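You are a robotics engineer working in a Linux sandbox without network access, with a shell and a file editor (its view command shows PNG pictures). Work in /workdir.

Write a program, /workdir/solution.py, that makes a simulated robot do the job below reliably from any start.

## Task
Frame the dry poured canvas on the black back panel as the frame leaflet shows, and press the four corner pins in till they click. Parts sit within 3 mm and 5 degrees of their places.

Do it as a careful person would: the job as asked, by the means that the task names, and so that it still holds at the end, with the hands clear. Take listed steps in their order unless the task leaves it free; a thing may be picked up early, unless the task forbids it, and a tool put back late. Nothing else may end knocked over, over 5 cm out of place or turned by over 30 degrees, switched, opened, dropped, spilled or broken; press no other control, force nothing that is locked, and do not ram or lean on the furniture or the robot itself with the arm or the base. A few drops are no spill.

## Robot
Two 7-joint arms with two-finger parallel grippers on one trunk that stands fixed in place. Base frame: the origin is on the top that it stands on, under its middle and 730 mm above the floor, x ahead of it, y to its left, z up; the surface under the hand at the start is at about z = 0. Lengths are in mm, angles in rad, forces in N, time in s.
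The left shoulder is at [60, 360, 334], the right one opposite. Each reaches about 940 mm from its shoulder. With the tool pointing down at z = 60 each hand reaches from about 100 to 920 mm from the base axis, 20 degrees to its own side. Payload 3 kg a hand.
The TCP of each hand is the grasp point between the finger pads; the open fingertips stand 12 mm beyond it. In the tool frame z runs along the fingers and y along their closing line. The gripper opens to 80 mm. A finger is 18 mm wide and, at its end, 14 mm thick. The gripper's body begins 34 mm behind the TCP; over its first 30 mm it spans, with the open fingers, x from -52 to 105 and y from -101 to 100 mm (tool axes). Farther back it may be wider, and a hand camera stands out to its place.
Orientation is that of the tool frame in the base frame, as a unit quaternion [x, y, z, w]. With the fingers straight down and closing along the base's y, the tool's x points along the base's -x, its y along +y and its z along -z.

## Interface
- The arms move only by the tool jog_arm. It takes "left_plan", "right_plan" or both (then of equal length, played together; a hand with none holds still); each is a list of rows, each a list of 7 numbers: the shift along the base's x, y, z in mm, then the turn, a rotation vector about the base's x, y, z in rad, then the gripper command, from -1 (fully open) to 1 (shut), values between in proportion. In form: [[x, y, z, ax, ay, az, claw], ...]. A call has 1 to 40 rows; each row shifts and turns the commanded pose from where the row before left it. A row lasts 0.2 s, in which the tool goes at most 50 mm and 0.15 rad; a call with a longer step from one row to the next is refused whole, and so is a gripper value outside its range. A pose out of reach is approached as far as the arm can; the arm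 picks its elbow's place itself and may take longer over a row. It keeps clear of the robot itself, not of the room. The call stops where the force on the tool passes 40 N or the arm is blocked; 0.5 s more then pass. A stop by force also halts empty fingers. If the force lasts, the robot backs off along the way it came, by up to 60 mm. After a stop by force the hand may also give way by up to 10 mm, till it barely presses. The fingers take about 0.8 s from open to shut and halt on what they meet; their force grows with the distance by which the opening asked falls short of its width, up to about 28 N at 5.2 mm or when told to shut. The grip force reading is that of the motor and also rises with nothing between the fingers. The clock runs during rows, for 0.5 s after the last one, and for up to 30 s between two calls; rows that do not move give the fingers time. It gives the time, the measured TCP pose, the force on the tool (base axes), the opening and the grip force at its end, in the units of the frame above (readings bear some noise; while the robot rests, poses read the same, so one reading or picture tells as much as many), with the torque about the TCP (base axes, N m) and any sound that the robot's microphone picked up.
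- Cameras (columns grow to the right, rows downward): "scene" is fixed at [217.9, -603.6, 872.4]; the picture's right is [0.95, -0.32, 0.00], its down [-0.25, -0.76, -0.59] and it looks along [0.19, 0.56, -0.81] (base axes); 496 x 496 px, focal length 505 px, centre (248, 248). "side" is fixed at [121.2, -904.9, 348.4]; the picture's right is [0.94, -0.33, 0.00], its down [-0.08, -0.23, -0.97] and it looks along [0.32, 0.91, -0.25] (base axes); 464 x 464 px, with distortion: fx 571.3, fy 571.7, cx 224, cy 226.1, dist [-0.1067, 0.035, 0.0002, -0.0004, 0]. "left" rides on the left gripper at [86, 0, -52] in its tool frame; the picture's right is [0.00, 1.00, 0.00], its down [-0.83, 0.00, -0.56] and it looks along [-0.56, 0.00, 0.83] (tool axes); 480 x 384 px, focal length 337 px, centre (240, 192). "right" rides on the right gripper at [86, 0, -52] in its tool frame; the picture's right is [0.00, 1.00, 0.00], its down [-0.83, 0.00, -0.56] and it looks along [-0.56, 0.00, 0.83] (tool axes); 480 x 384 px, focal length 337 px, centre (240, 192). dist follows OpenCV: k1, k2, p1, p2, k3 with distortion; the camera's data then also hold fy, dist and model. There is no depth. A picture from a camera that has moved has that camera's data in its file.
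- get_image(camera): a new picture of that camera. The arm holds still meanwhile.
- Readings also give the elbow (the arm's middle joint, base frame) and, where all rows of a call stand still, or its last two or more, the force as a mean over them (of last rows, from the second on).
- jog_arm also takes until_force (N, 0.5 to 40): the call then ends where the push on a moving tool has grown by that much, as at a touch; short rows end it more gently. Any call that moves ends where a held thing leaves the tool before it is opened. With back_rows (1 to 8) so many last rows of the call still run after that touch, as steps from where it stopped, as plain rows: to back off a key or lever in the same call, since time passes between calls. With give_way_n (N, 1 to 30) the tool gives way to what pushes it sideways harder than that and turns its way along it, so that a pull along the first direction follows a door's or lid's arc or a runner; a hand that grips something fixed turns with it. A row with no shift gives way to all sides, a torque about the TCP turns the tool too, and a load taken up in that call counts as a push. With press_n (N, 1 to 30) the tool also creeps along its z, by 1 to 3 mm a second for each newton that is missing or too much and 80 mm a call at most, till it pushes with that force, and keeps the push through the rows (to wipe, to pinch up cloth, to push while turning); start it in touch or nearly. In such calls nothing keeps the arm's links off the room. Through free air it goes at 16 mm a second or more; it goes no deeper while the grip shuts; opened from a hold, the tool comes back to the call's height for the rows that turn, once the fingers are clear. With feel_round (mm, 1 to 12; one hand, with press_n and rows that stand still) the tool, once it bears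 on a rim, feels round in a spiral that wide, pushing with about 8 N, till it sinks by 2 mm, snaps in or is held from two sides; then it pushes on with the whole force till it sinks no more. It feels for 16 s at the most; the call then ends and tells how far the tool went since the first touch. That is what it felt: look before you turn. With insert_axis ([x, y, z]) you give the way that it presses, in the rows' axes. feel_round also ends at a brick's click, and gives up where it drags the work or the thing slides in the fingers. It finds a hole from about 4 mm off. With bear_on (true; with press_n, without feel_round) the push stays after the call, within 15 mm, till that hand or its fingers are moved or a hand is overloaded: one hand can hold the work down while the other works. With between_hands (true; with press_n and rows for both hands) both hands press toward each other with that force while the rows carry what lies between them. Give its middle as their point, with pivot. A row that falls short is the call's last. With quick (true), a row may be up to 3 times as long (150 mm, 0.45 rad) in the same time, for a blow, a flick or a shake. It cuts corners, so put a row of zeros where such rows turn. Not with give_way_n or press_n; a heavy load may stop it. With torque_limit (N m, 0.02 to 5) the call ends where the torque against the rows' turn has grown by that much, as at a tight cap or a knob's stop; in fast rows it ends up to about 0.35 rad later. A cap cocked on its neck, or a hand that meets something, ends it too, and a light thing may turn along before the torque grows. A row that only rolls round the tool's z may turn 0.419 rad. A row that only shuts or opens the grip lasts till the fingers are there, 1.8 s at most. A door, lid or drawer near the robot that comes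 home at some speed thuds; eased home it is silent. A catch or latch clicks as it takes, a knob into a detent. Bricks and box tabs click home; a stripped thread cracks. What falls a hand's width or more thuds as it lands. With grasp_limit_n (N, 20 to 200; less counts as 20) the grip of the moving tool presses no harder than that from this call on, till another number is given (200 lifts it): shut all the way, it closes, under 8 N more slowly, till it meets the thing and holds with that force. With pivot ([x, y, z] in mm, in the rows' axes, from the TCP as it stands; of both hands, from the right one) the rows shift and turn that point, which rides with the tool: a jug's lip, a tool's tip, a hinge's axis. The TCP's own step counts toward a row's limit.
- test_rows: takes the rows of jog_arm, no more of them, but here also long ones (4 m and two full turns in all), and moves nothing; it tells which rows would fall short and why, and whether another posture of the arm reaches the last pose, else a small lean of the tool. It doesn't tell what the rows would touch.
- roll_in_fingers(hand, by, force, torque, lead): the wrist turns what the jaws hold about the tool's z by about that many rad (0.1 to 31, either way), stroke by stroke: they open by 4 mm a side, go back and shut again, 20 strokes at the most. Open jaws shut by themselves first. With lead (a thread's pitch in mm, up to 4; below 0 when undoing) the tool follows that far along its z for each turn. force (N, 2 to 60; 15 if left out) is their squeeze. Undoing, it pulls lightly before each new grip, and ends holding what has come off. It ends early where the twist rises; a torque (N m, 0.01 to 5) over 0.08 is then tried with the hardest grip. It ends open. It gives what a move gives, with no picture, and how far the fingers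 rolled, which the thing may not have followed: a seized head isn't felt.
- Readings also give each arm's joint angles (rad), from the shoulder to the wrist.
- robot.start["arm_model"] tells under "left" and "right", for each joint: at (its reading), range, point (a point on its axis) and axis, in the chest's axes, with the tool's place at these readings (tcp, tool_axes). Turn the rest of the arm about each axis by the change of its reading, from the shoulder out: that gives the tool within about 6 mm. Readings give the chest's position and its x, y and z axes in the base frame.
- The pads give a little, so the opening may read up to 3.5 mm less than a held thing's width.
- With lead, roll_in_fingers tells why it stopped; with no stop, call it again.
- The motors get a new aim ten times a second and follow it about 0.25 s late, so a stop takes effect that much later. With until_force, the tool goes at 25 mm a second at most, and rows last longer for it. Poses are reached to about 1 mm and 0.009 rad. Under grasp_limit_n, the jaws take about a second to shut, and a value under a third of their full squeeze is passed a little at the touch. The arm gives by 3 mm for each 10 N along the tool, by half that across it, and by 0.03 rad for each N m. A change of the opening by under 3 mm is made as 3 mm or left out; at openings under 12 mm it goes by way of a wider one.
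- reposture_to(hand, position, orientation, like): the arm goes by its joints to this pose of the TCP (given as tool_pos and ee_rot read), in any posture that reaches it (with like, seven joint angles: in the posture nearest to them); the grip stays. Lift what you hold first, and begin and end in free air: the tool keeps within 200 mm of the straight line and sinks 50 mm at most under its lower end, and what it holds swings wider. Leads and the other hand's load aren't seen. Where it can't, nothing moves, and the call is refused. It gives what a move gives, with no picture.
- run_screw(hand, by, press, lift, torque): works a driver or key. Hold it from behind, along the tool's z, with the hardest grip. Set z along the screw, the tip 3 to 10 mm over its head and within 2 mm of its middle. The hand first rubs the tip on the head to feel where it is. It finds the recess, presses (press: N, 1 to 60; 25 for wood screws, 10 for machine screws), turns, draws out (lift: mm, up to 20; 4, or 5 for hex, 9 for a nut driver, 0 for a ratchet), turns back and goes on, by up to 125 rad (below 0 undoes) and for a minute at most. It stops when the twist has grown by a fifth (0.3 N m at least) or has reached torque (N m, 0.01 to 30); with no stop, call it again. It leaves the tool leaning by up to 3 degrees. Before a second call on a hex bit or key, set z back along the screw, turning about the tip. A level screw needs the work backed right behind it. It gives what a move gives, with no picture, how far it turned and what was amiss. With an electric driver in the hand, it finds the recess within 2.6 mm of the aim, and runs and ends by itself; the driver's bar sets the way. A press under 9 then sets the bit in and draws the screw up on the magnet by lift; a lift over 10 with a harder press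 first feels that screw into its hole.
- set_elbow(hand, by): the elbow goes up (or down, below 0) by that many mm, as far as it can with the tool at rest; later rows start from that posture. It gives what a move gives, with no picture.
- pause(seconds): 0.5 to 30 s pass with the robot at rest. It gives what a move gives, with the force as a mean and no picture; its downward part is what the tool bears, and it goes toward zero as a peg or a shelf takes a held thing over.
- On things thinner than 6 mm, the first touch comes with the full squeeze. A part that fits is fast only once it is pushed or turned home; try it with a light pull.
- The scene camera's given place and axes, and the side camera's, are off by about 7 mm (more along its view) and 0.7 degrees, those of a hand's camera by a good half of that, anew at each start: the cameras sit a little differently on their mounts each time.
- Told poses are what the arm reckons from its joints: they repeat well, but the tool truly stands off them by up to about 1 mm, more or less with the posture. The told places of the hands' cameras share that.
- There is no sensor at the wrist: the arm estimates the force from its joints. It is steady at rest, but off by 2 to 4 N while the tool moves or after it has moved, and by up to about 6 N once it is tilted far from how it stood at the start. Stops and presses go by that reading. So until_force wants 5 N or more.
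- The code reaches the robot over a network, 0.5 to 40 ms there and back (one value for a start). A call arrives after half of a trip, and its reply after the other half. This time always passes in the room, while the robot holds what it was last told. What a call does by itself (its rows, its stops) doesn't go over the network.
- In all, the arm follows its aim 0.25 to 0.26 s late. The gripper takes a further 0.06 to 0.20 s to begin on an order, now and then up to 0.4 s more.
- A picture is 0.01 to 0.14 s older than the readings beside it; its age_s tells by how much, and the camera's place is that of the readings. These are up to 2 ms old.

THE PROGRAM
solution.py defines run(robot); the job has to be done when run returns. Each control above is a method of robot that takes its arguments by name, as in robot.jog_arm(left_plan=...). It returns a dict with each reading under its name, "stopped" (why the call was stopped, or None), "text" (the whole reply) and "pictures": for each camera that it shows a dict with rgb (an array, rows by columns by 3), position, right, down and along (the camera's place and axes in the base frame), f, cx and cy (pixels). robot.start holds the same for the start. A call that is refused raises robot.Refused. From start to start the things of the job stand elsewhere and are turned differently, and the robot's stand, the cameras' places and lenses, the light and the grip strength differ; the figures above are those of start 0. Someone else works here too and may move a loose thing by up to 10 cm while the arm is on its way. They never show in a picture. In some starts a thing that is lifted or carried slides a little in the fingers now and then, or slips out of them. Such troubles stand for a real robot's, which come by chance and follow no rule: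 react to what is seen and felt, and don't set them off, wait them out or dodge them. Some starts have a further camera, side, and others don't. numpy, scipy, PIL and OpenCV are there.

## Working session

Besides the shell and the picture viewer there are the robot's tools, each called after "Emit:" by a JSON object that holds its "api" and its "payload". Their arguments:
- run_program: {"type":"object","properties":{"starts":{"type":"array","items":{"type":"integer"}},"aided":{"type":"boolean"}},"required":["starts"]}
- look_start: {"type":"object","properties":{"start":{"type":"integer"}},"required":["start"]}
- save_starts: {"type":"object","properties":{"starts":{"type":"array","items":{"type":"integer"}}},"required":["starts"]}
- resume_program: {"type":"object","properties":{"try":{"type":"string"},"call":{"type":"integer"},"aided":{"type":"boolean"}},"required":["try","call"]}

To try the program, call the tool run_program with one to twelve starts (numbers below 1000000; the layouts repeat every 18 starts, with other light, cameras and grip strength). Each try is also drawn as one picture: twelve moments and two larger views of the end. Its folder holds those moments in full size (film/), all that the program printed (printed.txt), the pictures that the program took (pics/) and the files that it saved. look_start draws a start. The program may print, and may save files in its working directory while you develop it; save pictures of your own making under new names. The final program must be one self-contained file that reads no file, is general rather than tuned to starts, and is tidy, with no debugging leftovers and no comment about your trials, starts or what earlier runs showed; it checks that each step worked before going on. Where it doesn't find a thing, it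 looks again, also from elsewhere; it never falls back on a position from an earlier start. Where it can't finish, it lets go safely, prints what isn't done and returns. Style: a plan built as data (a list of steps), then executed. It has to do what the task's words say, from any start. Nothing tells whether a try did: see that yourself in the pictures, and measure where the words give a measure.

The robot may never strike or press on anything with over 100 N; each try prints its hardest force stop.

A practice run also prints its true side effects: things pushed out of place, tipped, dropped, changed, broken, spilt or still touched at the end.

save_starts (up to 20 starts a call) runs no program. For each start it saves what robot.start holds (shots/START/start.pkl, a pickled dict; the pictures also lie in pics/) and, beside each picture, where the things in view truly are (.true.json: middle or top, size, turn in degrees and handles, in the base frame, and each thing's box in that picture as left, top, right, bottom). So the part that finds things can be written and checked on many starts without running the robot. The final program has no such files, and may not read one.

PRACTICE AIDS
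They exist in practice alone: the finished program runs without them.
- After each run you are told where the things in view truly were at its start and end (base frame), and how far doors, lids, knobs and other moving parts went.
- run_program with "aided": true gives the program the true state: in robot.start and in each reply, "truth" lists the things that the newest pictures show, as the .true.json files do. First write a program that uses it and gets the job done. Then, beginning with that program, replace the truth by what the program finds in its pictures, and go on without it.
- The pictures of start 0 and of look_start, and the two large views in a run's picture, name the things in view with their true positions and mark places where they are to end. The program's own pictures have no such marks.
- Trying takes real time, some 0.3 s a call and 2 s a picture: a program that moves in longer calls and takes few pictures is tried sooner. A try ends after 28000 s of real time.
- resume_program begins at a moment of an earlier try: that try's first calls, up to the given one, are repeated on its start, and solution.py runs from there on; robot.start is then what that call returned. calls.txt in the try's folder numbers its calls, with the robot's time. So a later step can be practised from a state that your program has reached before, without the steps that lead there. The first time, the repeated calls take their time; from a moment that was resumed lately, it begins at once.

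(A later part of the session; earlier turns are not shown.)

```bash
cd /workdir && ls && wc -l src/*.py && cat src/a_geometry.py src/b_vision.py
```

```text
dev.py
exp
explore_head.py
mk.sh
montage.py
old
pics
runs
shots
show.py
solution.py
src
start0
v
  101 src/a_geometry.py
  314 src/b_vision.py
  116 src/c_model.py
  149 src/d_find.py
  680 total
import itertools
import math

import cv2
import numpy as np
from scipy.spatial.transform import Rotation

# ---------------------------------------------------------------------------------------------
# Geometry. Poses are 4 x 4 matrices, lengths are in mm and named angles in degrees.
# ---------------------------------------------------------------------------------------------

UP = np.array([0.0, 0.0, 1.0])


def unit(v):
    return v / np.maximum(np.linalg.norm(v, axis=-1, keepdims=True), 1e-9)


def ramp(x, low, high):
    """0 at low and 1 at high."""
    return np.clip((x - low) / (high - low), 0, 1)


def wrapped(degrees):
    return (degrees + 180) % 360 - 180


def pose(rotation=np.eye(3), place=(0, 0, 0)):
    T = np.eye(4)
    T[:3, :3], T[:3, 3] = rotation, place
    return T


def shift(x=0.0, y=0.0, z=0.0):
    return pose(place=(x, y, z))


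def turn(axis, degrees):
    c, s = math.cos(math.radians(degrees)), math.sin(math.radians(degrees))
    i, j = {"x": (1, 2), "y": (2, 0), "z": (0, 1)}[axis]
    T = np.eye(4)
    T[i, i], T[i, j], T[j, i], T[j, j] = c, -s, s, c
    return T


def twist(v):
    """The pose of a shift v[:3] and a rotation vector v[3:]."""
    return pose(cv2.Rodrigues(np.array(v[3:], float))[0], v[:3])


def untwist(T):
    return np.r_[T[:3, 3], Rotation.from_matrix(T[:3, :3]).as_rotvec()]


def inverse(T):
    return pose(T[:3, :3].T, -T[:3, :3].T @ T[:3, 3])


def apply(T, points):
    return np.asarray(points, float) @ T[:3, :3].T + T[:3, 3]


def step_between(A, B):
    """The shift and the rotation vector, in base axes, that lead from pose A to pose B."""
    return np.r_[B[:3, 3] - A[:3, 3], Rotation.from_matrix(B[:3, :3] @ A[:3, :3].T).as_rotvec()]


def stepped(A, step):
    return pose(twist(step)[:3, :3] @ A[:3, :3], A[:3, 3] + step[:3])


def heading(v):
    return math.degrees(math.atan2(v[1], v[0]))


def angle_between(a, b):
    return math.degrees(math.acos(np.clip(unit(a) @ unit(b), -1, 1)))


def box(x, y, z, T=np.eye(4)):
    """A box, given by its ranges in the frame T, as (pose of its middle, half sizes)."""
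    ranges = np.array([x, y, z], float)
    return T @ shift(*ranges.mean(1)), abs(ranges[:, 1] - ranges[:, 0]) / 2


def placed(T, boxes):
    return [(T @ B, half) for B, half in boxes]


def hidden(eye, points, boxes, margin=0.0):
    """Which points lie behind or in one of the boxes, as seen from the eye."""
    if not len(boxes) or not len(points):
        return np.zeros(len(points), bool)
    B = np.array([b for b, _ in boxes])
    half = np.array([h for _, h in boxes])[:, None] + margin
    start = (eye - B[:, None, :3, 3]) @ B[:, :3, :3]
    ray = (points - eye) @ B[:, :3, :3]
    ray[abs(ray) < 1e-9] = 1e-9
    a, b = (-half - start) / ray, (half - start) / ray
    enter, leave = np.minimum(a, b).max(2), np.maximum(a, b).min(2)
    return ((enter < leave) & (enter < 1) & (leave > 0)).any(0)


# ---------------------------------------------------------------------------------------------
# Shapes, pictures, and the fit of a shape's outline to pictures.
# ---------------------------------------------------------------------------------------------

class Shape:
    """A rigid thing: the boxes it fills, its straight edges and its round pieces along z."""

    def __init__(self, name, boxes, colour=None, long_axis=0, rounding=0.3):
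        self.name, self.boxes, self.colour = name, boxes, colour
        self.long_axis, self.rounding = long_axis, rounding
        self.edges, self.lathes, self.rings = np.zeros((0, 4, 3)), [], []
        corners = np.array([apply(B, s * half) for B, half in boxes for s in (-1, 1)])
        self.size = np.ptp(corners, axis=0)
        self.core = np.concatenate([apply(B, lattice(np.maximum(half - 3, 0), max(half) / 5))
                                    for B, half in boxes])

    def add_edge(self, start, way, normal_a, normal_b, spacing):
        length = np.linalg.norm(way)
        if length > 5:
            shares = np.linspace(1.5, length - 1.5, max(2, int(length / spacing))) / length
            rows = [(start + s * way, way / length, normal_a, normal_b) for s in shares]
            self.edges = np.concatenate([self.edges, rows])

    def add_prism(self, outline, half_width, y=0.0, spacing=4.0):
        """Adds an anticlockwise (x, z) outline that is drawn out along y."""
        corners = np.array([(x, y, z) for x, z in outline], float)
        ways = np.roll(corners, -1, 0) - corners
        normals = unit(ways[:, [2, 1, 0]] * [1, 0, -1])
        side = np.array([0, 1.0, 0])
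        for k, corner in enumerate(corners):
            for s in (-side, side):
                self.add_edge(corner + half_width * s, ways[k], normals[k], s, spacing)
            if ways[k] @ normals[k - 1] < 0:
                self.add_edge(corner - half_width * side, 2 * half_width * side, normals[k - 1],
                              normals[k], spacing if half_width > 20 else spacing / 2)
        return self

    def add_blocks(self, boxes, spacing=4.0):
        for B, (a, b, c) in boxes:
            x, y, z = B[:3, 3]
            self.add_prism([(x - a, z - c), (x + a, z - c), (x + a, z + c), (x - a, z + c)], b, y, spacing)
        return self

    def outline(self, eye):
        """Points on the edges that face the eye, and the edges' directions, in the own frame."""
        at, way, normal_a, normal_b = self.edges.transpose(1, 0, 2)
        sight = unit(eye - at)
        seen = np.maximum((sight * normal_a).sum(1), (sight * normal_b).sum(1)) > 0.03
        pieces = [(at[seen], way[seen])]
        pieces += [piece for lathe in self.lathes for piece in lathe_outline(eye, *lathe)]
        for centre, radius, facing in self.rings:
            if unit(eye - centre)[2] * facing > 0.4:
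                out, along = circle(12)
                pieces.append((centre + radius * out, along))
        at, way = (np.concatenate(column) for column in zip(*pieces))
        seen = ~hidden(eye, at, self.boxes, -self.rounding)
        return at[seen], way[seen]


def lattice(half, spacing):
    """Points that fill a box about the origin."""
    lines = [np.linspace(-h, h, math.ceil(2 * h / spacing) + 1) for h in half]
    return np.stack(np.meshgrid(*lines), -1).reshape(-1, len(half))


def circle(count):
    a = np.arange(count) * 2 * np.pi / count
    return np.c_[np.cos(a), np.sin(a), 0 * a], np.c_[-np.sin(a), np.cos(a), 0 * a]


def lathe_outline(eye, foot, profile, spacing=1.5):
    """The outline of a round piece, given from below as (radius, height) pairs."""
    eye = eye - foot
    away, bearing = math.hypot(eye[0], eye[1]), math.atan2(eye[1], eye[0])
    profile = np.array(profile, float)
    ways = np.diff(profile, axis=0)
    normals = unit(ways[:, ::-1] * [1, -1])
    for (r, z), way, normal in zip(profile, ways, normals):
        length = np.linalg.norm(way)
        if normal[0] > 0.5 and length > 1.5:
            cosine = (normal[0] * r + normal[1] * (z - eye[2])) / (normal[0] * max(away, 1e-6))
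            if abs(cosine) < 0.98:
                count = max(2, int(length / spacing))
                radius, height = (np.outer((np.arange(count) + 0.5) / count, way) + (r, z)).T
                for a in (bearing - math.acos(cosine), bearing + math.acos(cosine)):
                    out = np.array([math.cos(a), math.sin(a), 0])
                    yield (foot + np.outer(radius, out) + np.outer(height, UP),
                           np.tile((way[0] * out + way[1] * UP) / length, (count, 1)))
    for k in range(1, len(ways)):
        r, z = profile[k]
        if ways[k] @ normals[k - 1] < 0:
            out, along = circle(max(12, int(2 * np.pi * r / spacing)))
            sight = unit(eye - r * out - z * UP)
            before, after = ((sight * (n[0] * out + n[1] * UP)).sum(1) for n in normals[k - 1:k + 1])
            rim = before * after < 0
            yield foot + r * out[rim] + z * UP, along[rim]


def tints(rgb):
    """The logarithms of red and of blue over green."""
    return np.log((rgb[..., [0, 2]] + 3) / (rgb[..., 1:2] + 3))


# Each colour is told by its tints, taken against those of the wooden board, and its lightness.

def white(red, blue, light):
    return ramp(np.hypot(red + 0.09, (blue - 0.2) / 2), 0.09, 0.05) * ramp(light, 0.3, 0.5)


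def brown(red, blue, light):
    return ramp(red + 0.45 * blue, 0.03, 0.08) * ramp(blue, 0.25, 0.15) * ramp(light, 0.05, 0.12)


def brass(red, blue, light):
    return ramp(red + 0.45 * blue, -0.025, -0.08) * ramp(red, -0.06, -0.01) * ramp(light, 0.05, 0.12)


def painted(red, blue, light):
    return np.maximum(ramp(blue, 0.3, 0.45), ramp(red, -0.18, -0.28)) * ramp(light, 0.1, 0.2)


def black(red, blue, light):
    return ramp(light, 0.75, 0.55)


class View:
    """A picture with the pose of its camera (x right, y down, z along the view)."""

    def __init__(self, picture, lens, blinds):
        self.rgb = np.asarray(picture["rgb"])[..., :3].astype(np.float32)
        self.smooth = cv2.GaussianBlur(self.rgb, (0, 0), 0.7)
        axes = np.array([picture["right"], picture["down"], picture["along"]], float).T
        self.told = pose(Rotation.from_matrix(axes).as_matrix(), picture["position"])
        self.f, self.centre = picture["f"], np.array([picture["cx"], picture["cy"]]) - 0.5
        self.size = np.array(self.rgb.shape[1::-1])
        self.lens, self.blinds, self.layers = lens, list(blinds), {}

    @property
    def camera(self):
        return self.told @ self.lens.error

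    @property
    def eye(self):
        return self.camera[:3, 3]

    def mask(self, colour):
        """How surely each pixel has that colour."""
        if colour not in self.layers:
            red, blue = np.moveaxis(tints(self.smooth) - self.lens.board_tints, -1, 0)
            grey = self.smooth.mean(2)
            self.layers[colour] = colour(red, blue, grey / np.percentile(grey, 70)).astype(np.float32)
        return self.layers[colour]

    def slopes(self, colour):
        """The picture's gradients. Brass shines, so its edges are taken from its yellowness."""
        key = "yellowness" if colour is brass else "rgb"
        if key not in self.layers:
            image = self.smooth
            if colour is brass:
                yellowness = np.clip(1 - (image[..., 2] + 4) / (image[..., 0] + 4), 0, 0.8)
                image = np.dstack([200 * yellowness, 0.3 * image.mean(2), 20 * self.mask(brass)])
            self.layers[key] = [cv2.Scharr(image, -1, dx, 1 - dx, scale=1 / 32) for dx in (1, 0)]
        return self.layers[key]

    def project(self, points):
        local = apply(inverse(self.camera), points)
        return self.f * local[..., :2] / np.maximum(local[..., 2:], 1) + self.centre

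    def shows(self, points, boxes=()):
        pixels = self.project(points)
        seen = ((pixels >= 3) & (pixels <= self.size - 4)).all(1)
        seen[seen] = ~hidden(self.eye, points[seen], self.blinds + list(boxes))
        return seen

    def drawn(self, shape, T, boxes=()):
        """The visible outline of a shape at pose T: points, their pixels and normals in the
        picture, and which of them lie on lengthwise edges."""
        at, way = shape.outline(apply(inverse(T), self.eye))
        at = apply(T, at)
        seen = self.shows(at, boxes)
        at, way = at[seen], way[seen]
        pixels = self.project(at)
        normals = unit(self.project(at + 0.1 * way @ T[:3, :3].T) - pixels)[:, ::-1] * [1, -1]
        return at, pixels, normals, abs(way[:, shape.long_axis]) > 0.99

    def nearest_edges(self, pixels, normals, reach, colour):
        """How far along each normal the best edge lies, in pixels, and how strong it is."""
        steps = np.arange(-math.ceil(2 * reach) - 1, math.ceil(2 * reach) + 2) / 2
        alongs = normals[:, ::-1] * [1, -1]
        grid = (pixels[:, None, None] + steps[:, None, None] * normals[:, None, None]
                + np.array([-1.2, 0, 1.2])[:, None] * alongs[:, None, None]).reshape(len(pixels), -1, 2)
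        gx, gy = (sampled(g, grid).reshape(len(pixels), -1, 3, 3).mean(2) for g in self.slopes(colour))
        nx, ny = normals.T[:, :, None, None]
        strength = np.linalg.norm(gx * nx + gy * ny, axis=2)
        skew = np.linalg.norm(gy * nx - gx * ny, axis=2)[:, 1:-1]
        low, mid, high = strength[:, :-2], strength[:, 1:-1], strength[:, 2:]
        clean = np.where((mid >= low) & (mid > high), np.maximum(mid - skew, 0), 0)
        best = (np.sqrt(clean) * np.exp(-0.5 * (steps[1:-1] / reach) ** 2)).argmax(1)
        low, mid, high, clean = (a[np.arange(len(pixels)), best] for a in (low, mid, high, clean))
        fine = (low - high) / np.minimum(low - 2 * mid + high, -1e-6) / 4
        return steps[1:-1][best] + np.clip(fine, -0.25, 0.25), clean

    def edge_equations(self, shape, T, reach, boxes=()):
        """Outline points, their pixels per mm of shift, their misfits with weights, and which
        of them lie on lengthwise edges."""
        at, pixels, normals, lengthwise = self.drawn(shape, T, boxes)
        if not len(at):
            return at, at, np.zeros(0), np.zeros(0), lengthwise
        misfit, strength = self.nearest_edges(pixels, normals, reach, shape.colour)
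        local = apply(inverse(self.camera), at)
        depth = local[:, 2:]
        slope = np.c_[normals, -(normals * local[:, :2]).sum(1, keepdims=True) / depth] * self.f / depth
        weight = ramp(strength, 1, 7) / (1 + (misfit / (0.3 * reach)) ** 2)
        return at, slope @ self.camera[:3, :3].T, misfit, weight, lengthwise


def sampled(image, pixels):
    """An image's values at a grid of pixels."""
    return cv2.remap(image, pixels.astype(np.float32), None, cv2.INTER_LINEAR,
                     borderMode=cv2.BORDER_REPLICATE)


def motion_rows(at, slope, T):
    """Pixels per unit of a twist in the frame T."""
    local = slope @ T[:3, :3]
    return np.c_[local, np.cross(apply(inverse(T), at), local)]


def stiffness(spread):
    return np.diag(1 / (np.array(spread, float) * [1, 1, 1, *[np.pi / 180] * 3] + 1e-6) ** 2)


def colour_share(shape, T, views, boxes=()):
    """How much of a shape at pose T has its colour in the views, and how much of it they show."""
    core, values = apply(T, shape.core), []
    shown = np.zeros(len(core), bool)
    for view in views:
        seen = view.shows(core, boxes)
        shown |= seen
        if seen.any():
            values += list(sampled(view.mask(shape.colour), view.project(core[seen])[None])[0])
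    return (float(np.mean(values)) if values else 0.0), float(shown.mean())


def fit(shape, T, views, spread, boxes=(), reaches=(6, 4, 3, 2, 1.5)):
    """Moves a shape onto the edges in the views. Spread is the doubt about T along its own axes,
    in mm and degrees. Gives a score from 0 to 1 for how well the views bear it out, and the pose."""
    prior, first = stiffness(spread), T
    for reach in reaches:
        at, slope, misfit, weight, lengthwise = (np.concatenate(column) for column in zip(
            *(view.edge_equations(shape, T, reach, boxes) for view in views)))
        if len(at) < 12:
            return 0.0, T
        rows = motion_rows(at, slope, T)
        T = T @ twist(np.linalg.solve(rows.T * weight @ rows + prior,
                                      rows.T @ (weight * misfit) - prior @ untwist(inverse(first) @ T)))
    on_edge = (abs(misfit) < 1) & (weight > 0.08)
    score = math.sqrt(math.prod((on_edge[k].sum() + 1) / (k.sum() + 4) for k in (lengthwise, ~lengthwise)))
    if shape.colour:
        score *= ramp(colour_share(shape, T, views, boxes)[0], 0.1, 0.4 if shape.colour is painted else 0.75)
    return float(score), T


def best_fit(guesses, views, spread, boxes=(), reaches=(8, 5, 3)):
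    """Tries (shape, pose) guesses and refines the likeliest. Gives (score, pose, shape)."""
    tried = sorted(((*fit(shape, T, views, spread, boxes, reaches), shape) for shape, T in guesses),
                   key=lambda t: -t[0])
    return max(((*fit(shape, T, views, spread, boxes), shape) for _, T, shape in tried[:3]),
               key=lambda t: t[0])


def rectangles(views, colour, size, z, cell, count, boxes=()):
    """Looks for level rectangles of one colour at about height z. Gives their poses, best first."""
    eyes = np.array([view.eye for view in views])
    axes = np.array([view.camera[:3, 2] for view in views])
    aims = eyes[:, :2] + axes[:, :2] * (z - eyes[:, 2:]) / np.minimum(axes[:, 2:], -0.5)
    middle = (aims.min(0) + aims.max(0)) / 2
    half = int((np.linalg.norm(aims - middle, axis=1) + 0.85 * (eyes[:, 2] - z)).max() / cell)
    flat = lattice((half, half), 1).reshape(2 * half + 1, -1, 2) * cell + middle
    ground = np.dstack([flat, np.full(flat.shape[:2], z)])
    sums = np.zeros((*flat.shape[:2], 4), np.float32)
    for view in views:
        pixels = view.project(ground)
        coarse = view.shows(ground[::3, ::3].reshape(-1, 3), boxes).reshape(len(ground[::3]), -1)
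        seen = np.kron(coarse, np.ones((3, 3), bool))[:len(flat), :len(flat)]
        image = sampled(view.smooth, pixels)
        gx, gy = (cv2.Scharr(image, -1, dx, 1 - dx, scale=1 / 32) for dx in (1, 0))
        energy = (gx * gx + gy * gy).sum(2) + 30
        sums += seen[..., None] * np.dstack([(gy * gy - gx * gx).sum(2) / energy, -2 * (gx * gy).sum(2) / energy,
                                             sampled(view.mask(colour), pixels), np.ones_like(energy)])
    features = sums[..., :3] / np.maximum(sums[..., 3:], 1)
    length, width = (int(s / cell / 2) for s in size)
    best = np.zeros((*flat.shape[:2], 2), np.float32)
    for yaw in np.arange(0, 90 if length == width else 180, 500 / size[0]):
        spin = cv2.getRotationMatrix2D((half, half), yaw, 1)
        cosine, sine, filled = cv2.split(cv2.warpAffine(features, spin, features.shape[:2]))
        along = cosine * math.cos(math.radians(2 * yaw)) + sine * math.sin(math.radians(2 * yaw))
        sides = cv2.blur(cv2.dilate(np.maximum(along, 0), np.ones((3, 1))), (2 * length + 1, 1))
        ends = cv2.blur(cv2.dilate(np.maximum(-along, 0), np.ones((1, 5))), (1, 2 * width + 1))
        score = (np.sqrt(np.maximum(np.roll(sides, width, 0) * np.roll(sides, -width, 0), 0))
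                 * (0.6 + np.roll(ends, length, 1) + np.roll(ends, -length, 1))
                 * cv2.blur(filled, (2 * length + 1, 2 * width - 1)) ** 2)
        score = cv2.warpAffine(score, spin, score.shape, flags=cv2.WARP_INVERSE_MAP)
        better = score > best[..., 0]
        best[better, 0], best[better, 1] = score[better], yaw
    found = []
    while len(found) < count and best[..., 0].max() > 0.03:
        peak = np.unravel_index(best[..., 0].argmax(), flat.shape[:2])
        found.append(shift(*ground[peak]) @ turn("z", best[peak][1]))
        near = (abs(apply(inverse(found[-1]), ground)[..., :2]) < np.multiply(size, 0.3) + (0, 4)).all(2)
        best[near] = 0
    return found
```

```bash
cd /workdir && cat src/c_model.py src/d_find.py dev.py /tmp/t1.py /tmp/lay.py mk.sh
```

```text
# ---------------------------------------------------------------------------------------------
# The kit, the bench and the gripper. A part's frame lies in its middle. The bench's frame lies
# on the table under the middle of the back panel, with the pin holder towards -y.
# ---------------------------------------------------------------------------------------------

BOARD_TOP, PANEL_TOP, CANVAS_TOP, FRAME_TOP = 12.0, 21.0, 54.0, 55.0
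BOTH = (-1, 1)


def make_spacer():
    spacer = Shape("spacer", [box((-74, 74), (-10, 10), (-12.5, 3.5)),
                              box((-49, 49), (-10, 10), (3.5, 12.5))], white)
    half = [(74, -12.5), (74, 3.5), (49, 3.5), (49, 9.5), (46, 12.5)]
    return spacer.add_prism(half + [(-x, z) for x, z in half[::-1]], 10)


def make_rail(name, side):
    """A rail whose tongues are its lower half (side -1) or its upper half (side 1)."""
    rail = Shape(name, [box((-100, 100), (-10, 10), (0, 17 * side)),
                        box((-79.5, 79.5), (-10, 10), (0, -17 * side))], brown)
    half = [(79.5, -17 * side), (79.5, 0), (100, 0), (100, 17 * side)][::side]
    rail.rings = [(np.array([90.0 * s, 0, max(0, 17 * side)]), 3.6, 1) for s in BOTH]
    return rail.add_prism(half + [(-x, z) for x, z in half[::-1]], 10)


def make_pin():
    pin = Shape("pin", [box((-7.5, 7.5), (-7.5, 7.5), (15.5, 24.5)), box((-3, 3), (-3, 3), (-24.5, 15.5))],
                brass, long_axis=2, rounding=2.3)
    pin.lathes = [(np.zeros(3), [(0, -24.5), (1.5, -24.5), (3, -21.5), (3, 15.5), (7.5, 15.5), (7.5, 24),
                                 (7, 24.5), (0, 24.5)])]
    pin.core = np.array([(0, 0, z) for z in range(-20, 15, 3)]
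                        + [(x, y, 20) for x, y in lattice((3.5, 3.5), 3.5)], float)
    return pin


def make_canvas():
    slab = [box((-75, 75), (-75, 75), (-8.5, 8.5))]
    return Shape("canvas", slab, painted).add_blocks(slab)


PEGS = [(a * x, b * y) for x, y in ((40, 30), (90, 40), (40, 90)) for a in BOTH for b in BOTH]
CORNERS = [(90 * a, 90 * b) for a in BOTH for b in BOTH]


def make_panel():
    slab = [box((-100, 100), (-100, 100), (BOARD_TOP, PANEL_TOP))]
    panel = Shape("back panel", slab).add_blocks(slab)
    peg = [(0, 0), (3.8, 0), (3.8, 6), (2.7, 9), (0, 9)]
    panel.lathes = [(np.array([x, y, PANEL_TOP]), peg) for x, y in PEGS]
    panel.rings = [(np.array([x, y, PANEL_TOP]), 3.5, 1) for x, y in CORNERS]
    return panel


LEAN = turn("y", -60)


def make_leaflet():
    """The leaning sheet with the lines printed on it, in a frame at the middle of its foot."""
    leaflet = Shape("leaflet", [box((0, 303), (-210, 210), (-6, -1), LEAN),
                                box((152, 200), (-210, 210), (0, 262))], long_axis=1)
    lines = [((u, -200), (u, 200)) for u in (7, 138)] + [((u, -196), (u, -105)) for u in (19, 109)]
    lines += [((7, v), (200, v)) for v in (-210, -100, 0, 100, 210)]
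    lines += [((19, v), (109, v)) for v in (-196, -105)]
    for line in lines:
        start, end = apply(LEAN, np.c_[line, (0, 0)])
        leaflet.add_edge(start, end - start, LEAN[:3, 2], LEAN[:3, 2], 8)
    return leaflet


SPACER, PIN, CANVAS, PANEL, LEAFLET = make_spacer(), make_pin(), make_canvas(), make_panel(), make_leaflet()
LOWER_RAIL, UPPER_RAIL = make_rail("lower rail", -1), make_rail("upper rail", 1)

HOLDER = box((-92.5, 92.5), (-168, -147.6), (BOARD_TOP, 55))
BOARD = Shape("board", [box((-145, 145), (-380, 380), (0, BOARD_TOP)), HOLDER])
BOARD.add_blocks(BOARD.boxes, 8)
STOPS = [box((-40, 40), (100.2, 110.4), (BOARD_TOP, 19), turn("z", a)) for a in (0, 90, 180, 270)]
RESTS = [box((-14, 134), (y - 5, y + 5), (BOARD_TOP, 42)) for y in (-245, -314)]
FIXTURES = BOARD.boxes + PANEL.boxes + STOPS + RESTS
PEG_BOXES = [box((x - 4, x + 4), (y - 4, y + 4), (PANEL_TOP, 30)) for x, y in PEGS]
HOLDER_SOCKETS = [shift(x, -158, 39.5) for x in (-75, -25, 25, 75)]
LAUNDRY = [box((-135, 105), (-620, -405), (0, 45)), box((-132, 182), (398, 642), (0, 51)),
           box((-95, 145), (420, 625), (0, 120))]
WALLS = [box((-500, 600), (660, 900), (0, 2000)), box((430, 700), (-1000, 900), (0, 2000))]

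# Where the leaflet puts each kind of part, in the bench's frame.
SEATS = {
    SPACER: [shift(40 * s, 0, 33.5) @ turn("z", 90) for s in BOTH],
    CANVAS: [shift(0, 0, 45.5)],
    LOWER_RAIL: [shift(90 * s, 0, 38) @ turn("z", 90) for s in BOTH],
    UPPER_RAIL: [shift(0, 90 * s, 38) for s in BOTH],
    PIN: [shift(x, y, 39.5) for x, y in CORNERS],
}

DOWN = turn("y", 180)
FINGERTIP, FULL_OPENING = 12.0, 80.0
CAMERA_PLACE, CAMERA_LEAN = np.array([86.0, 0, -52]), 34.2
HAND_BOXES = [box((-23, 23), (-104, 104), (-60, -31)), box((-34, 34), (-104, 104), (-110, -60)),
              box((-56, -31), (-20, 20), (-86, -42)),
              box((-17, 17), (-17, 17), (-15, 15), shift(89.7, 0, -65.8) @ turn("y", 52)),
              box((25, 85), (-10, 10), (-98, -68)), box((-47, 47), (-47, 47), (-230, -108)),
              box((0, 75), (0, 75), (-150, -105))]


def finger_boxes(inside, outside):
    """The room that the fingers pass through between two openings."""
    return [b for s in BOTH for b in (
        box((-9, 9), (s * inside / 2, s * (outside / 2 + 14)), (-6, FINGERTIP)),
        box((-10.5, 10.5), (s * (inside / 2 + 3), s * (outside / 2 + 20)), (-14, -6)),
        box((-10.5, 10.5), (s * (inside / 2 + 6), s * (outside / 2 + 26)), (-34, -14)))]


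def finger_blinds(T, opening):
    """What the fingers hide from their hand's camera."""
    return [box((-12, 12), (s * (opening / 2 - 1), s * (opening / 2 + 28)), (-40, 14), T) for s in BOTH]


# ---------------------------------------------------------------------------------------------
# Finding things in pictures.
# ---------------------------------------------------------------------------------------------

class Lens:
    """How a hand's camera sits off its told pose, and the tints it gives the wooden board."""

    def __init__(self):
        self.error, self.board_tints = np.eye(4), np.zeros(2)


class Part:
    def __init__(self, shape, T):
        self.shape, self.T, self.seated = shape, T, False

    @property
    def place(self):
        return self.T[:3, 3]

    @property
    def boxes(self):
        return placed(self.T, self.shape.boxes)


LEVEL = (20, 20, 0, 0, 0, 5)
FREE = (8, 8, 8, 12, 12, 12)


def find_panel(view):
    """The bench's frame, roughly, or None if the picture does not show the back panel."""
    guesses = [(PANEL, shift(*T[:2, 3]) @ turn("z", (heading(T[:3, 0]) + 45) % 90 - 45))
               for T in rectangles([view], black, (200, 200), PANEL_TOP, 3, 3)]
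    if guesses:
        score, T, _ = best_fit(guesses, [view], (20, 20, 5, 1, 1, 5))
        if score > 0.45:
            return shift(*T[:2, 3]) @ turn("z", heading(T[:3, 0]))
    return None


def calibrate(views, bench):
    """Finds the panel's pose and the cameras' mounting errors together, from views of the panel.
    Gives the bench's frame and how well the worst view bears it out."""
    lenses = list(dict.fromkeys(view.lens for view in views))
    spreads = [(40, 40, 40, 6, 6, 6)] * len(lenses) + [(1e3, 1e3, 0, 0, 0, 100)]
    prior = np.diag(np.concatenate([np.diag(stiffness(spread)) for spread in spreads]))
    for reach in (14, 10, 7, 5, 3, 2, 2, 1.5):
        normal, pull = prior.copy(), np.zeros(len(prior))
        for view in views:
            at, slope, misfit, weight, _ = view.edge_equations(PANEL, bench, reach, placed(bench, STOPS))
            rows, k = np.zeros((len(at), len(prior))), 6 * lenses.index(view.lens)
            rows[:, k:k + 6], rows[:, -6:] = -motion_rows(at, slope, view.camera), motion_rows(at, slope, bench)
            normal += rows.T * weight @ rows
            pull += rows.T @ (weight * misfit)
        steps = np.linalg.solve(normal, pull).reshape(-1, 6)
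        for lens, step in zip(lenses, steps):
            lens.error = lens.error @ twist(step)
        bench = bench @ twist(steps[-1])
    wood = apply(bench, [(x, y, BOARD_TOP) for x in (-135, -120, 120, 135) for y in range(-100, 101, 10)])
    for lens in lenses:
        colours = [sampled(view.smooth, view.project(wood)[None])[0][view.shows(wood)]
                   for view in views if view.lens is lens]
        lens.board_tints = np.median(tints(np.concatenate(colours)), 0)
    return bench, min(fit(PANEL, bench, [view], (1, 1, 0, 0, 0, 0.3), placed(bench, STOPS), (2, 1.5))[0]
                      for view in views)


def find_leaflet(views, bench):
    """The leaflet's pose beyond the board, or None."""
    guesses = [(LEAFLET, bench @ shift(x) @ turn("z", a)) for x in range(152, 260, 9) for a in (-3, 3)]
    _, T, _ = best_fit(guesses, views, (20, 0, 0, 0, 0, 5), reaches=(6, 3))
    score, T, _ = best_fit([(LEAFLET, T @ shift(y=y)) for y in range(-180, 181, 10)], views, LEVEL,
                           reaches=(6, 3))
    return (score, T) if score > 0.05 else None


def floor_under(points, boxes):
    """The height of the highest of the upright boxes, or of the table, under each point."""
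    heights = np.zeros(len(points))
    for B, half in boxes:
        inside = (abs(apply(inverse(B), points)[:, :2]) < half[:2]).all(1)
        heights[inside] = np.maximum(heights[inside], B[2, 3] + half[2])
    return heights


def moved_to_height(T, eye, z):
    """The pose at height z that looks like T from the eye."""
    return pose(T[:3, :3], eye + (T[:3, 3] - eye) * (z - eye[2]) / (T[2, 3] - eye[2]))


def lying_bars(shapes, top, eye, boxes):
    """The ways in which bars may lie if their upper face looks like the rectangle at top."""
    length = shapes[0].size[0]
    outline = apply(top, np.c_[lattice((length / 2, 10), 10), np.zeros(3 * (math.ceil(length / 10) + 1))])
    floors = floor_under(outline, boxes)
    low, high = np.percentile(floors, [15, 85])
    stances = [(high, np.eye(4))]
    if high - low > 4:
        stances += [(low, np.eye(4))] + [((low + high) / 2 + 2, turn("x", 13 * s)) for s in BOTH]
    for shape, (floor, lean) in itertools.product(shapes, stances):
        for roll in (0, 90, -90):
            if roll == 0 or (lean[2, 2] == 1 and shape is not UPPER_RAIL):
                height = shape.size[2] if roll == 0 else shape.size[1]
                T = moved_to_height(top, eye, floor + height) @ lean @ shift(z=-height / 2) @ turn("x", roll)
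                yield from ((shape, T @ shift(x)) for x in ((0,) if shape is not LOWER_RAIL else (-18, 0, 18)))


def lying_pins(top, eye, boxes):
    """The ways in which a pin may lie if it looks like the rectangle at top."""
    floors = floor_under(apply(top, [(-20, 0, 0), (0, 0, 0), (20, 0, 0)]), boxes)
    low, high = floors.min(), min(floors.max(), floors.min() + 12)
    stances = [(low + 5, 83)]
    if high - low > 4:
        stances += [(high + 5, 83), (high, 65), (high + 1, 103), (high + 5, 117)]
    for (z, tilt), yaw in itertools.product(stances, (0, 180)):
        yield PIN, moved_to_height(top, eye, z) @ turn("z", yaw) @ turn("y", tilt)


def overlap(a, b):
    """How much of the one part's core lies within the other part."""
    core = apply(a.T, a.shape.core)
    return np.mean(np.any([(abs(apply(inverse(B), core)) < half).all(1) for B, half in b.boxes], 0))


def sighted(shapes, views, bench, boxes):
    """Everything in the views that looks like one of these like-coloured shapes, as (score, part)."""
    shape, fixtures = shapes[0], placed(bench, FIXTURES)
    if shape is PIN:
        tops = [(top, view) for view in views for top in rectangles([view], brass, (46, 6), 15, 1, 6, boxes)]
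    else:
        z = 58 if shape is CANVAS else 7 + shape.size[2]
        tops = [(top, min(views, key=lambda view: np.linalg.norm(view.eye - top[:3, 3])))
                for top in rectangles(views, shape.colour, shape.size[:2], z, 2, 4 * len(SEATS[shape]) * len(shapes), boxes)]
    found = []
    for top, view in tops:
        if any(score > 0.6 and np.linalg.norm((part.place - top[:3, 3])[:2]) < 10 for score, part in found):
            continue
        if shape is PIN:
            guesses = lying_pins(top, view.eye, fixtures)
        elif shape is CANVAS:
            guesses = [(CANVAS, moved_to_height(top, view.eye, z) @ shift(z=-8.5)) for z in (59, 47, 32)]
        else:
            guesses = lying_bars(shapes, top, view.eye, fixtures)
        near = [v for v in views if v.shows(apply(top, lattice(shape.size[[shape.long_axis, 1, 1]] * (0.4, 0, 0), 20))).any()]
        if near:
            score, T, kind = best_fit(list(guesses), near, FREE, boxes)
            found.append((score, Part(kind, T)))
    return sorted(found, key=lambda f: -f[0])
import pickle, glob, sys, os, time
for f in sorted(glob.glob('/workdir/src/[a-y]_*.py')):
    exec(compile(open(f).read(), f, 'exec'))
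from PIL import Image
np.set_printoptions(precision=1,suppress=True,linewidth=200)
def overlay(view, items, scale=2, crop=None, boxes=()):
    im=cv2.resize(view.rgb.astype(np.uint8),None,fx=scale,fy=scale,interpolation=cv2.INTER_CUBIC)
    allp=[]
    for shape,T in items:
        at,px,n,_=view.drawn(shape,T,boxes); allp.append(px)
        for p in px: cv2.circle(im,tuple(np.round(((p+0.5)*scale-0.5)*16).astype(int)),12,(0,255,255),-1,cv2.LINE_AA,4)
    if crop is not None:
        c=np.concatenate(allp); c=(c.min(0)+c.max(0))/2*scale if len(c) else view.centre*scale
        im=cv2.getRectSubPix(im,crop,tuple(map(float,c)))
    return im[::-1,::-1]
def sheet(ims,out,cols):
    h=max(i.shape[0] for i in ims); w=max(i.shape[1] for i in ims)
    W=np.zeros((h*((len(ims)+cols-1)//cols),w*cols,3),np.uint8)
    for j,i in enumerate(ims): W[j//cols*h:j//cols*h+i.shape[0],j%cols*w:j%cols*w+i.shape[1]]=i
    Image.fromarray(W).save(out)
def load(run):
    D=pickle.load(open(run+'/out.pkl','rb')); V=[]; L={'left':Lens(),'right':Lens()}
    for v in D['views']:
        h=v['hand']; s=v['state']; T=pose(Rotation.from_quat(s[h+'_ee_rot']).as_matrix(),s[h+'_tool_pos'])
        w=View(v['pic'],L[h],finger_blinds(T,s[h+'_gripper_width'])); w.tool=T; w.tag=v['tag']; w.truth=v['truth']; w.state=s; w.hand=h; V.append(w)
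    return V
def truths(V):
    return list({(t['name'],*t['centre']):t for v in V for t in v.truth}.values())
NAMES={'spacer':'canvas spacer','lower rail':'lower frame rail','upper rail':'upper frame rail','pin':'corner pin','canvas':'dry poured canvas'}
exec(open('/workdir/dev.py').read())
for run in sorted(glob.glob('runs/007_*')):
    V=load(run); t0=time.time(); Tr=truths(V)
    B=find_panel(V[0]); t1=time.time()
    B2,q=calibrate([v for v in V if v.tag=='cal'],B); t2=time.time()
    S=[v for v in V if v.tag in('first','survey')]
    sb,Bd=fit(BOARD,B2,S,(2,2,0,0,0,1),placed(B2,PANEL.boxes))
    sl,L=find_leaflet([v for v in V if v.shows(apply(B2,[(220,y,60) for y in range(-200,201,50)])).sum()>2],B2); t3=time.time()
    tl=[t for t in Tr if 'leaflet' in t['name']][0]
    print(run[-3:],B[:2,3],B2[:2,3],'%.2f q %.2f'%(heading(B2[:3,0]),q),'board',Bd[:2,3],'%.2f %.2f'%(heading(Bd[:3,0]),sb),'leaf %.2f'%sl,apply(inverse(L),tl['centre']),'%.1f'%(heading(L[:3,0])-tl['yaw']-90),np.diff([t0,t1,t2,t3]))
import json,glob
short={'canvas spacer':'S','lower frame rail':'Lo','upper frame rail':'Up','corner pin':'p','frame leaflet':'leaf','framing board':'B','back panel':'B'}
for n in range(18):
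    seen={}
    for f in glob.glob(f'shots/{n}/pics/*.true.json')+glob.glob(f'shots/{n+18}/pics/*.true.json')+glob.glob(f'shots/{n+36}/pics/*.true.json'):
        for t in json.load(open(f))['things']:
            if t['name'] in short: seen[(short[t['name']],*map(int,t['centre']))]=(int(t['yaw']),t.get('tilt',0))
    B=([k for k in seen if k[0]=='B']+[('B',0,0)])[0]
    print(f'L{n} P={B[1:3]}',' '.join(f"{k[0]}({k[1]-B[1]},{k[2]-B[2]},{k[3]};{v[0]}{'/'+str(v[1]) if v[1] else ''})" for k,v in sorted(seen.items()) if k[0]!='B'))
#!/bin/bash
cat src/a_geometry.py old/b_vision_0.py exp/head.py "$1" > solution.py
```

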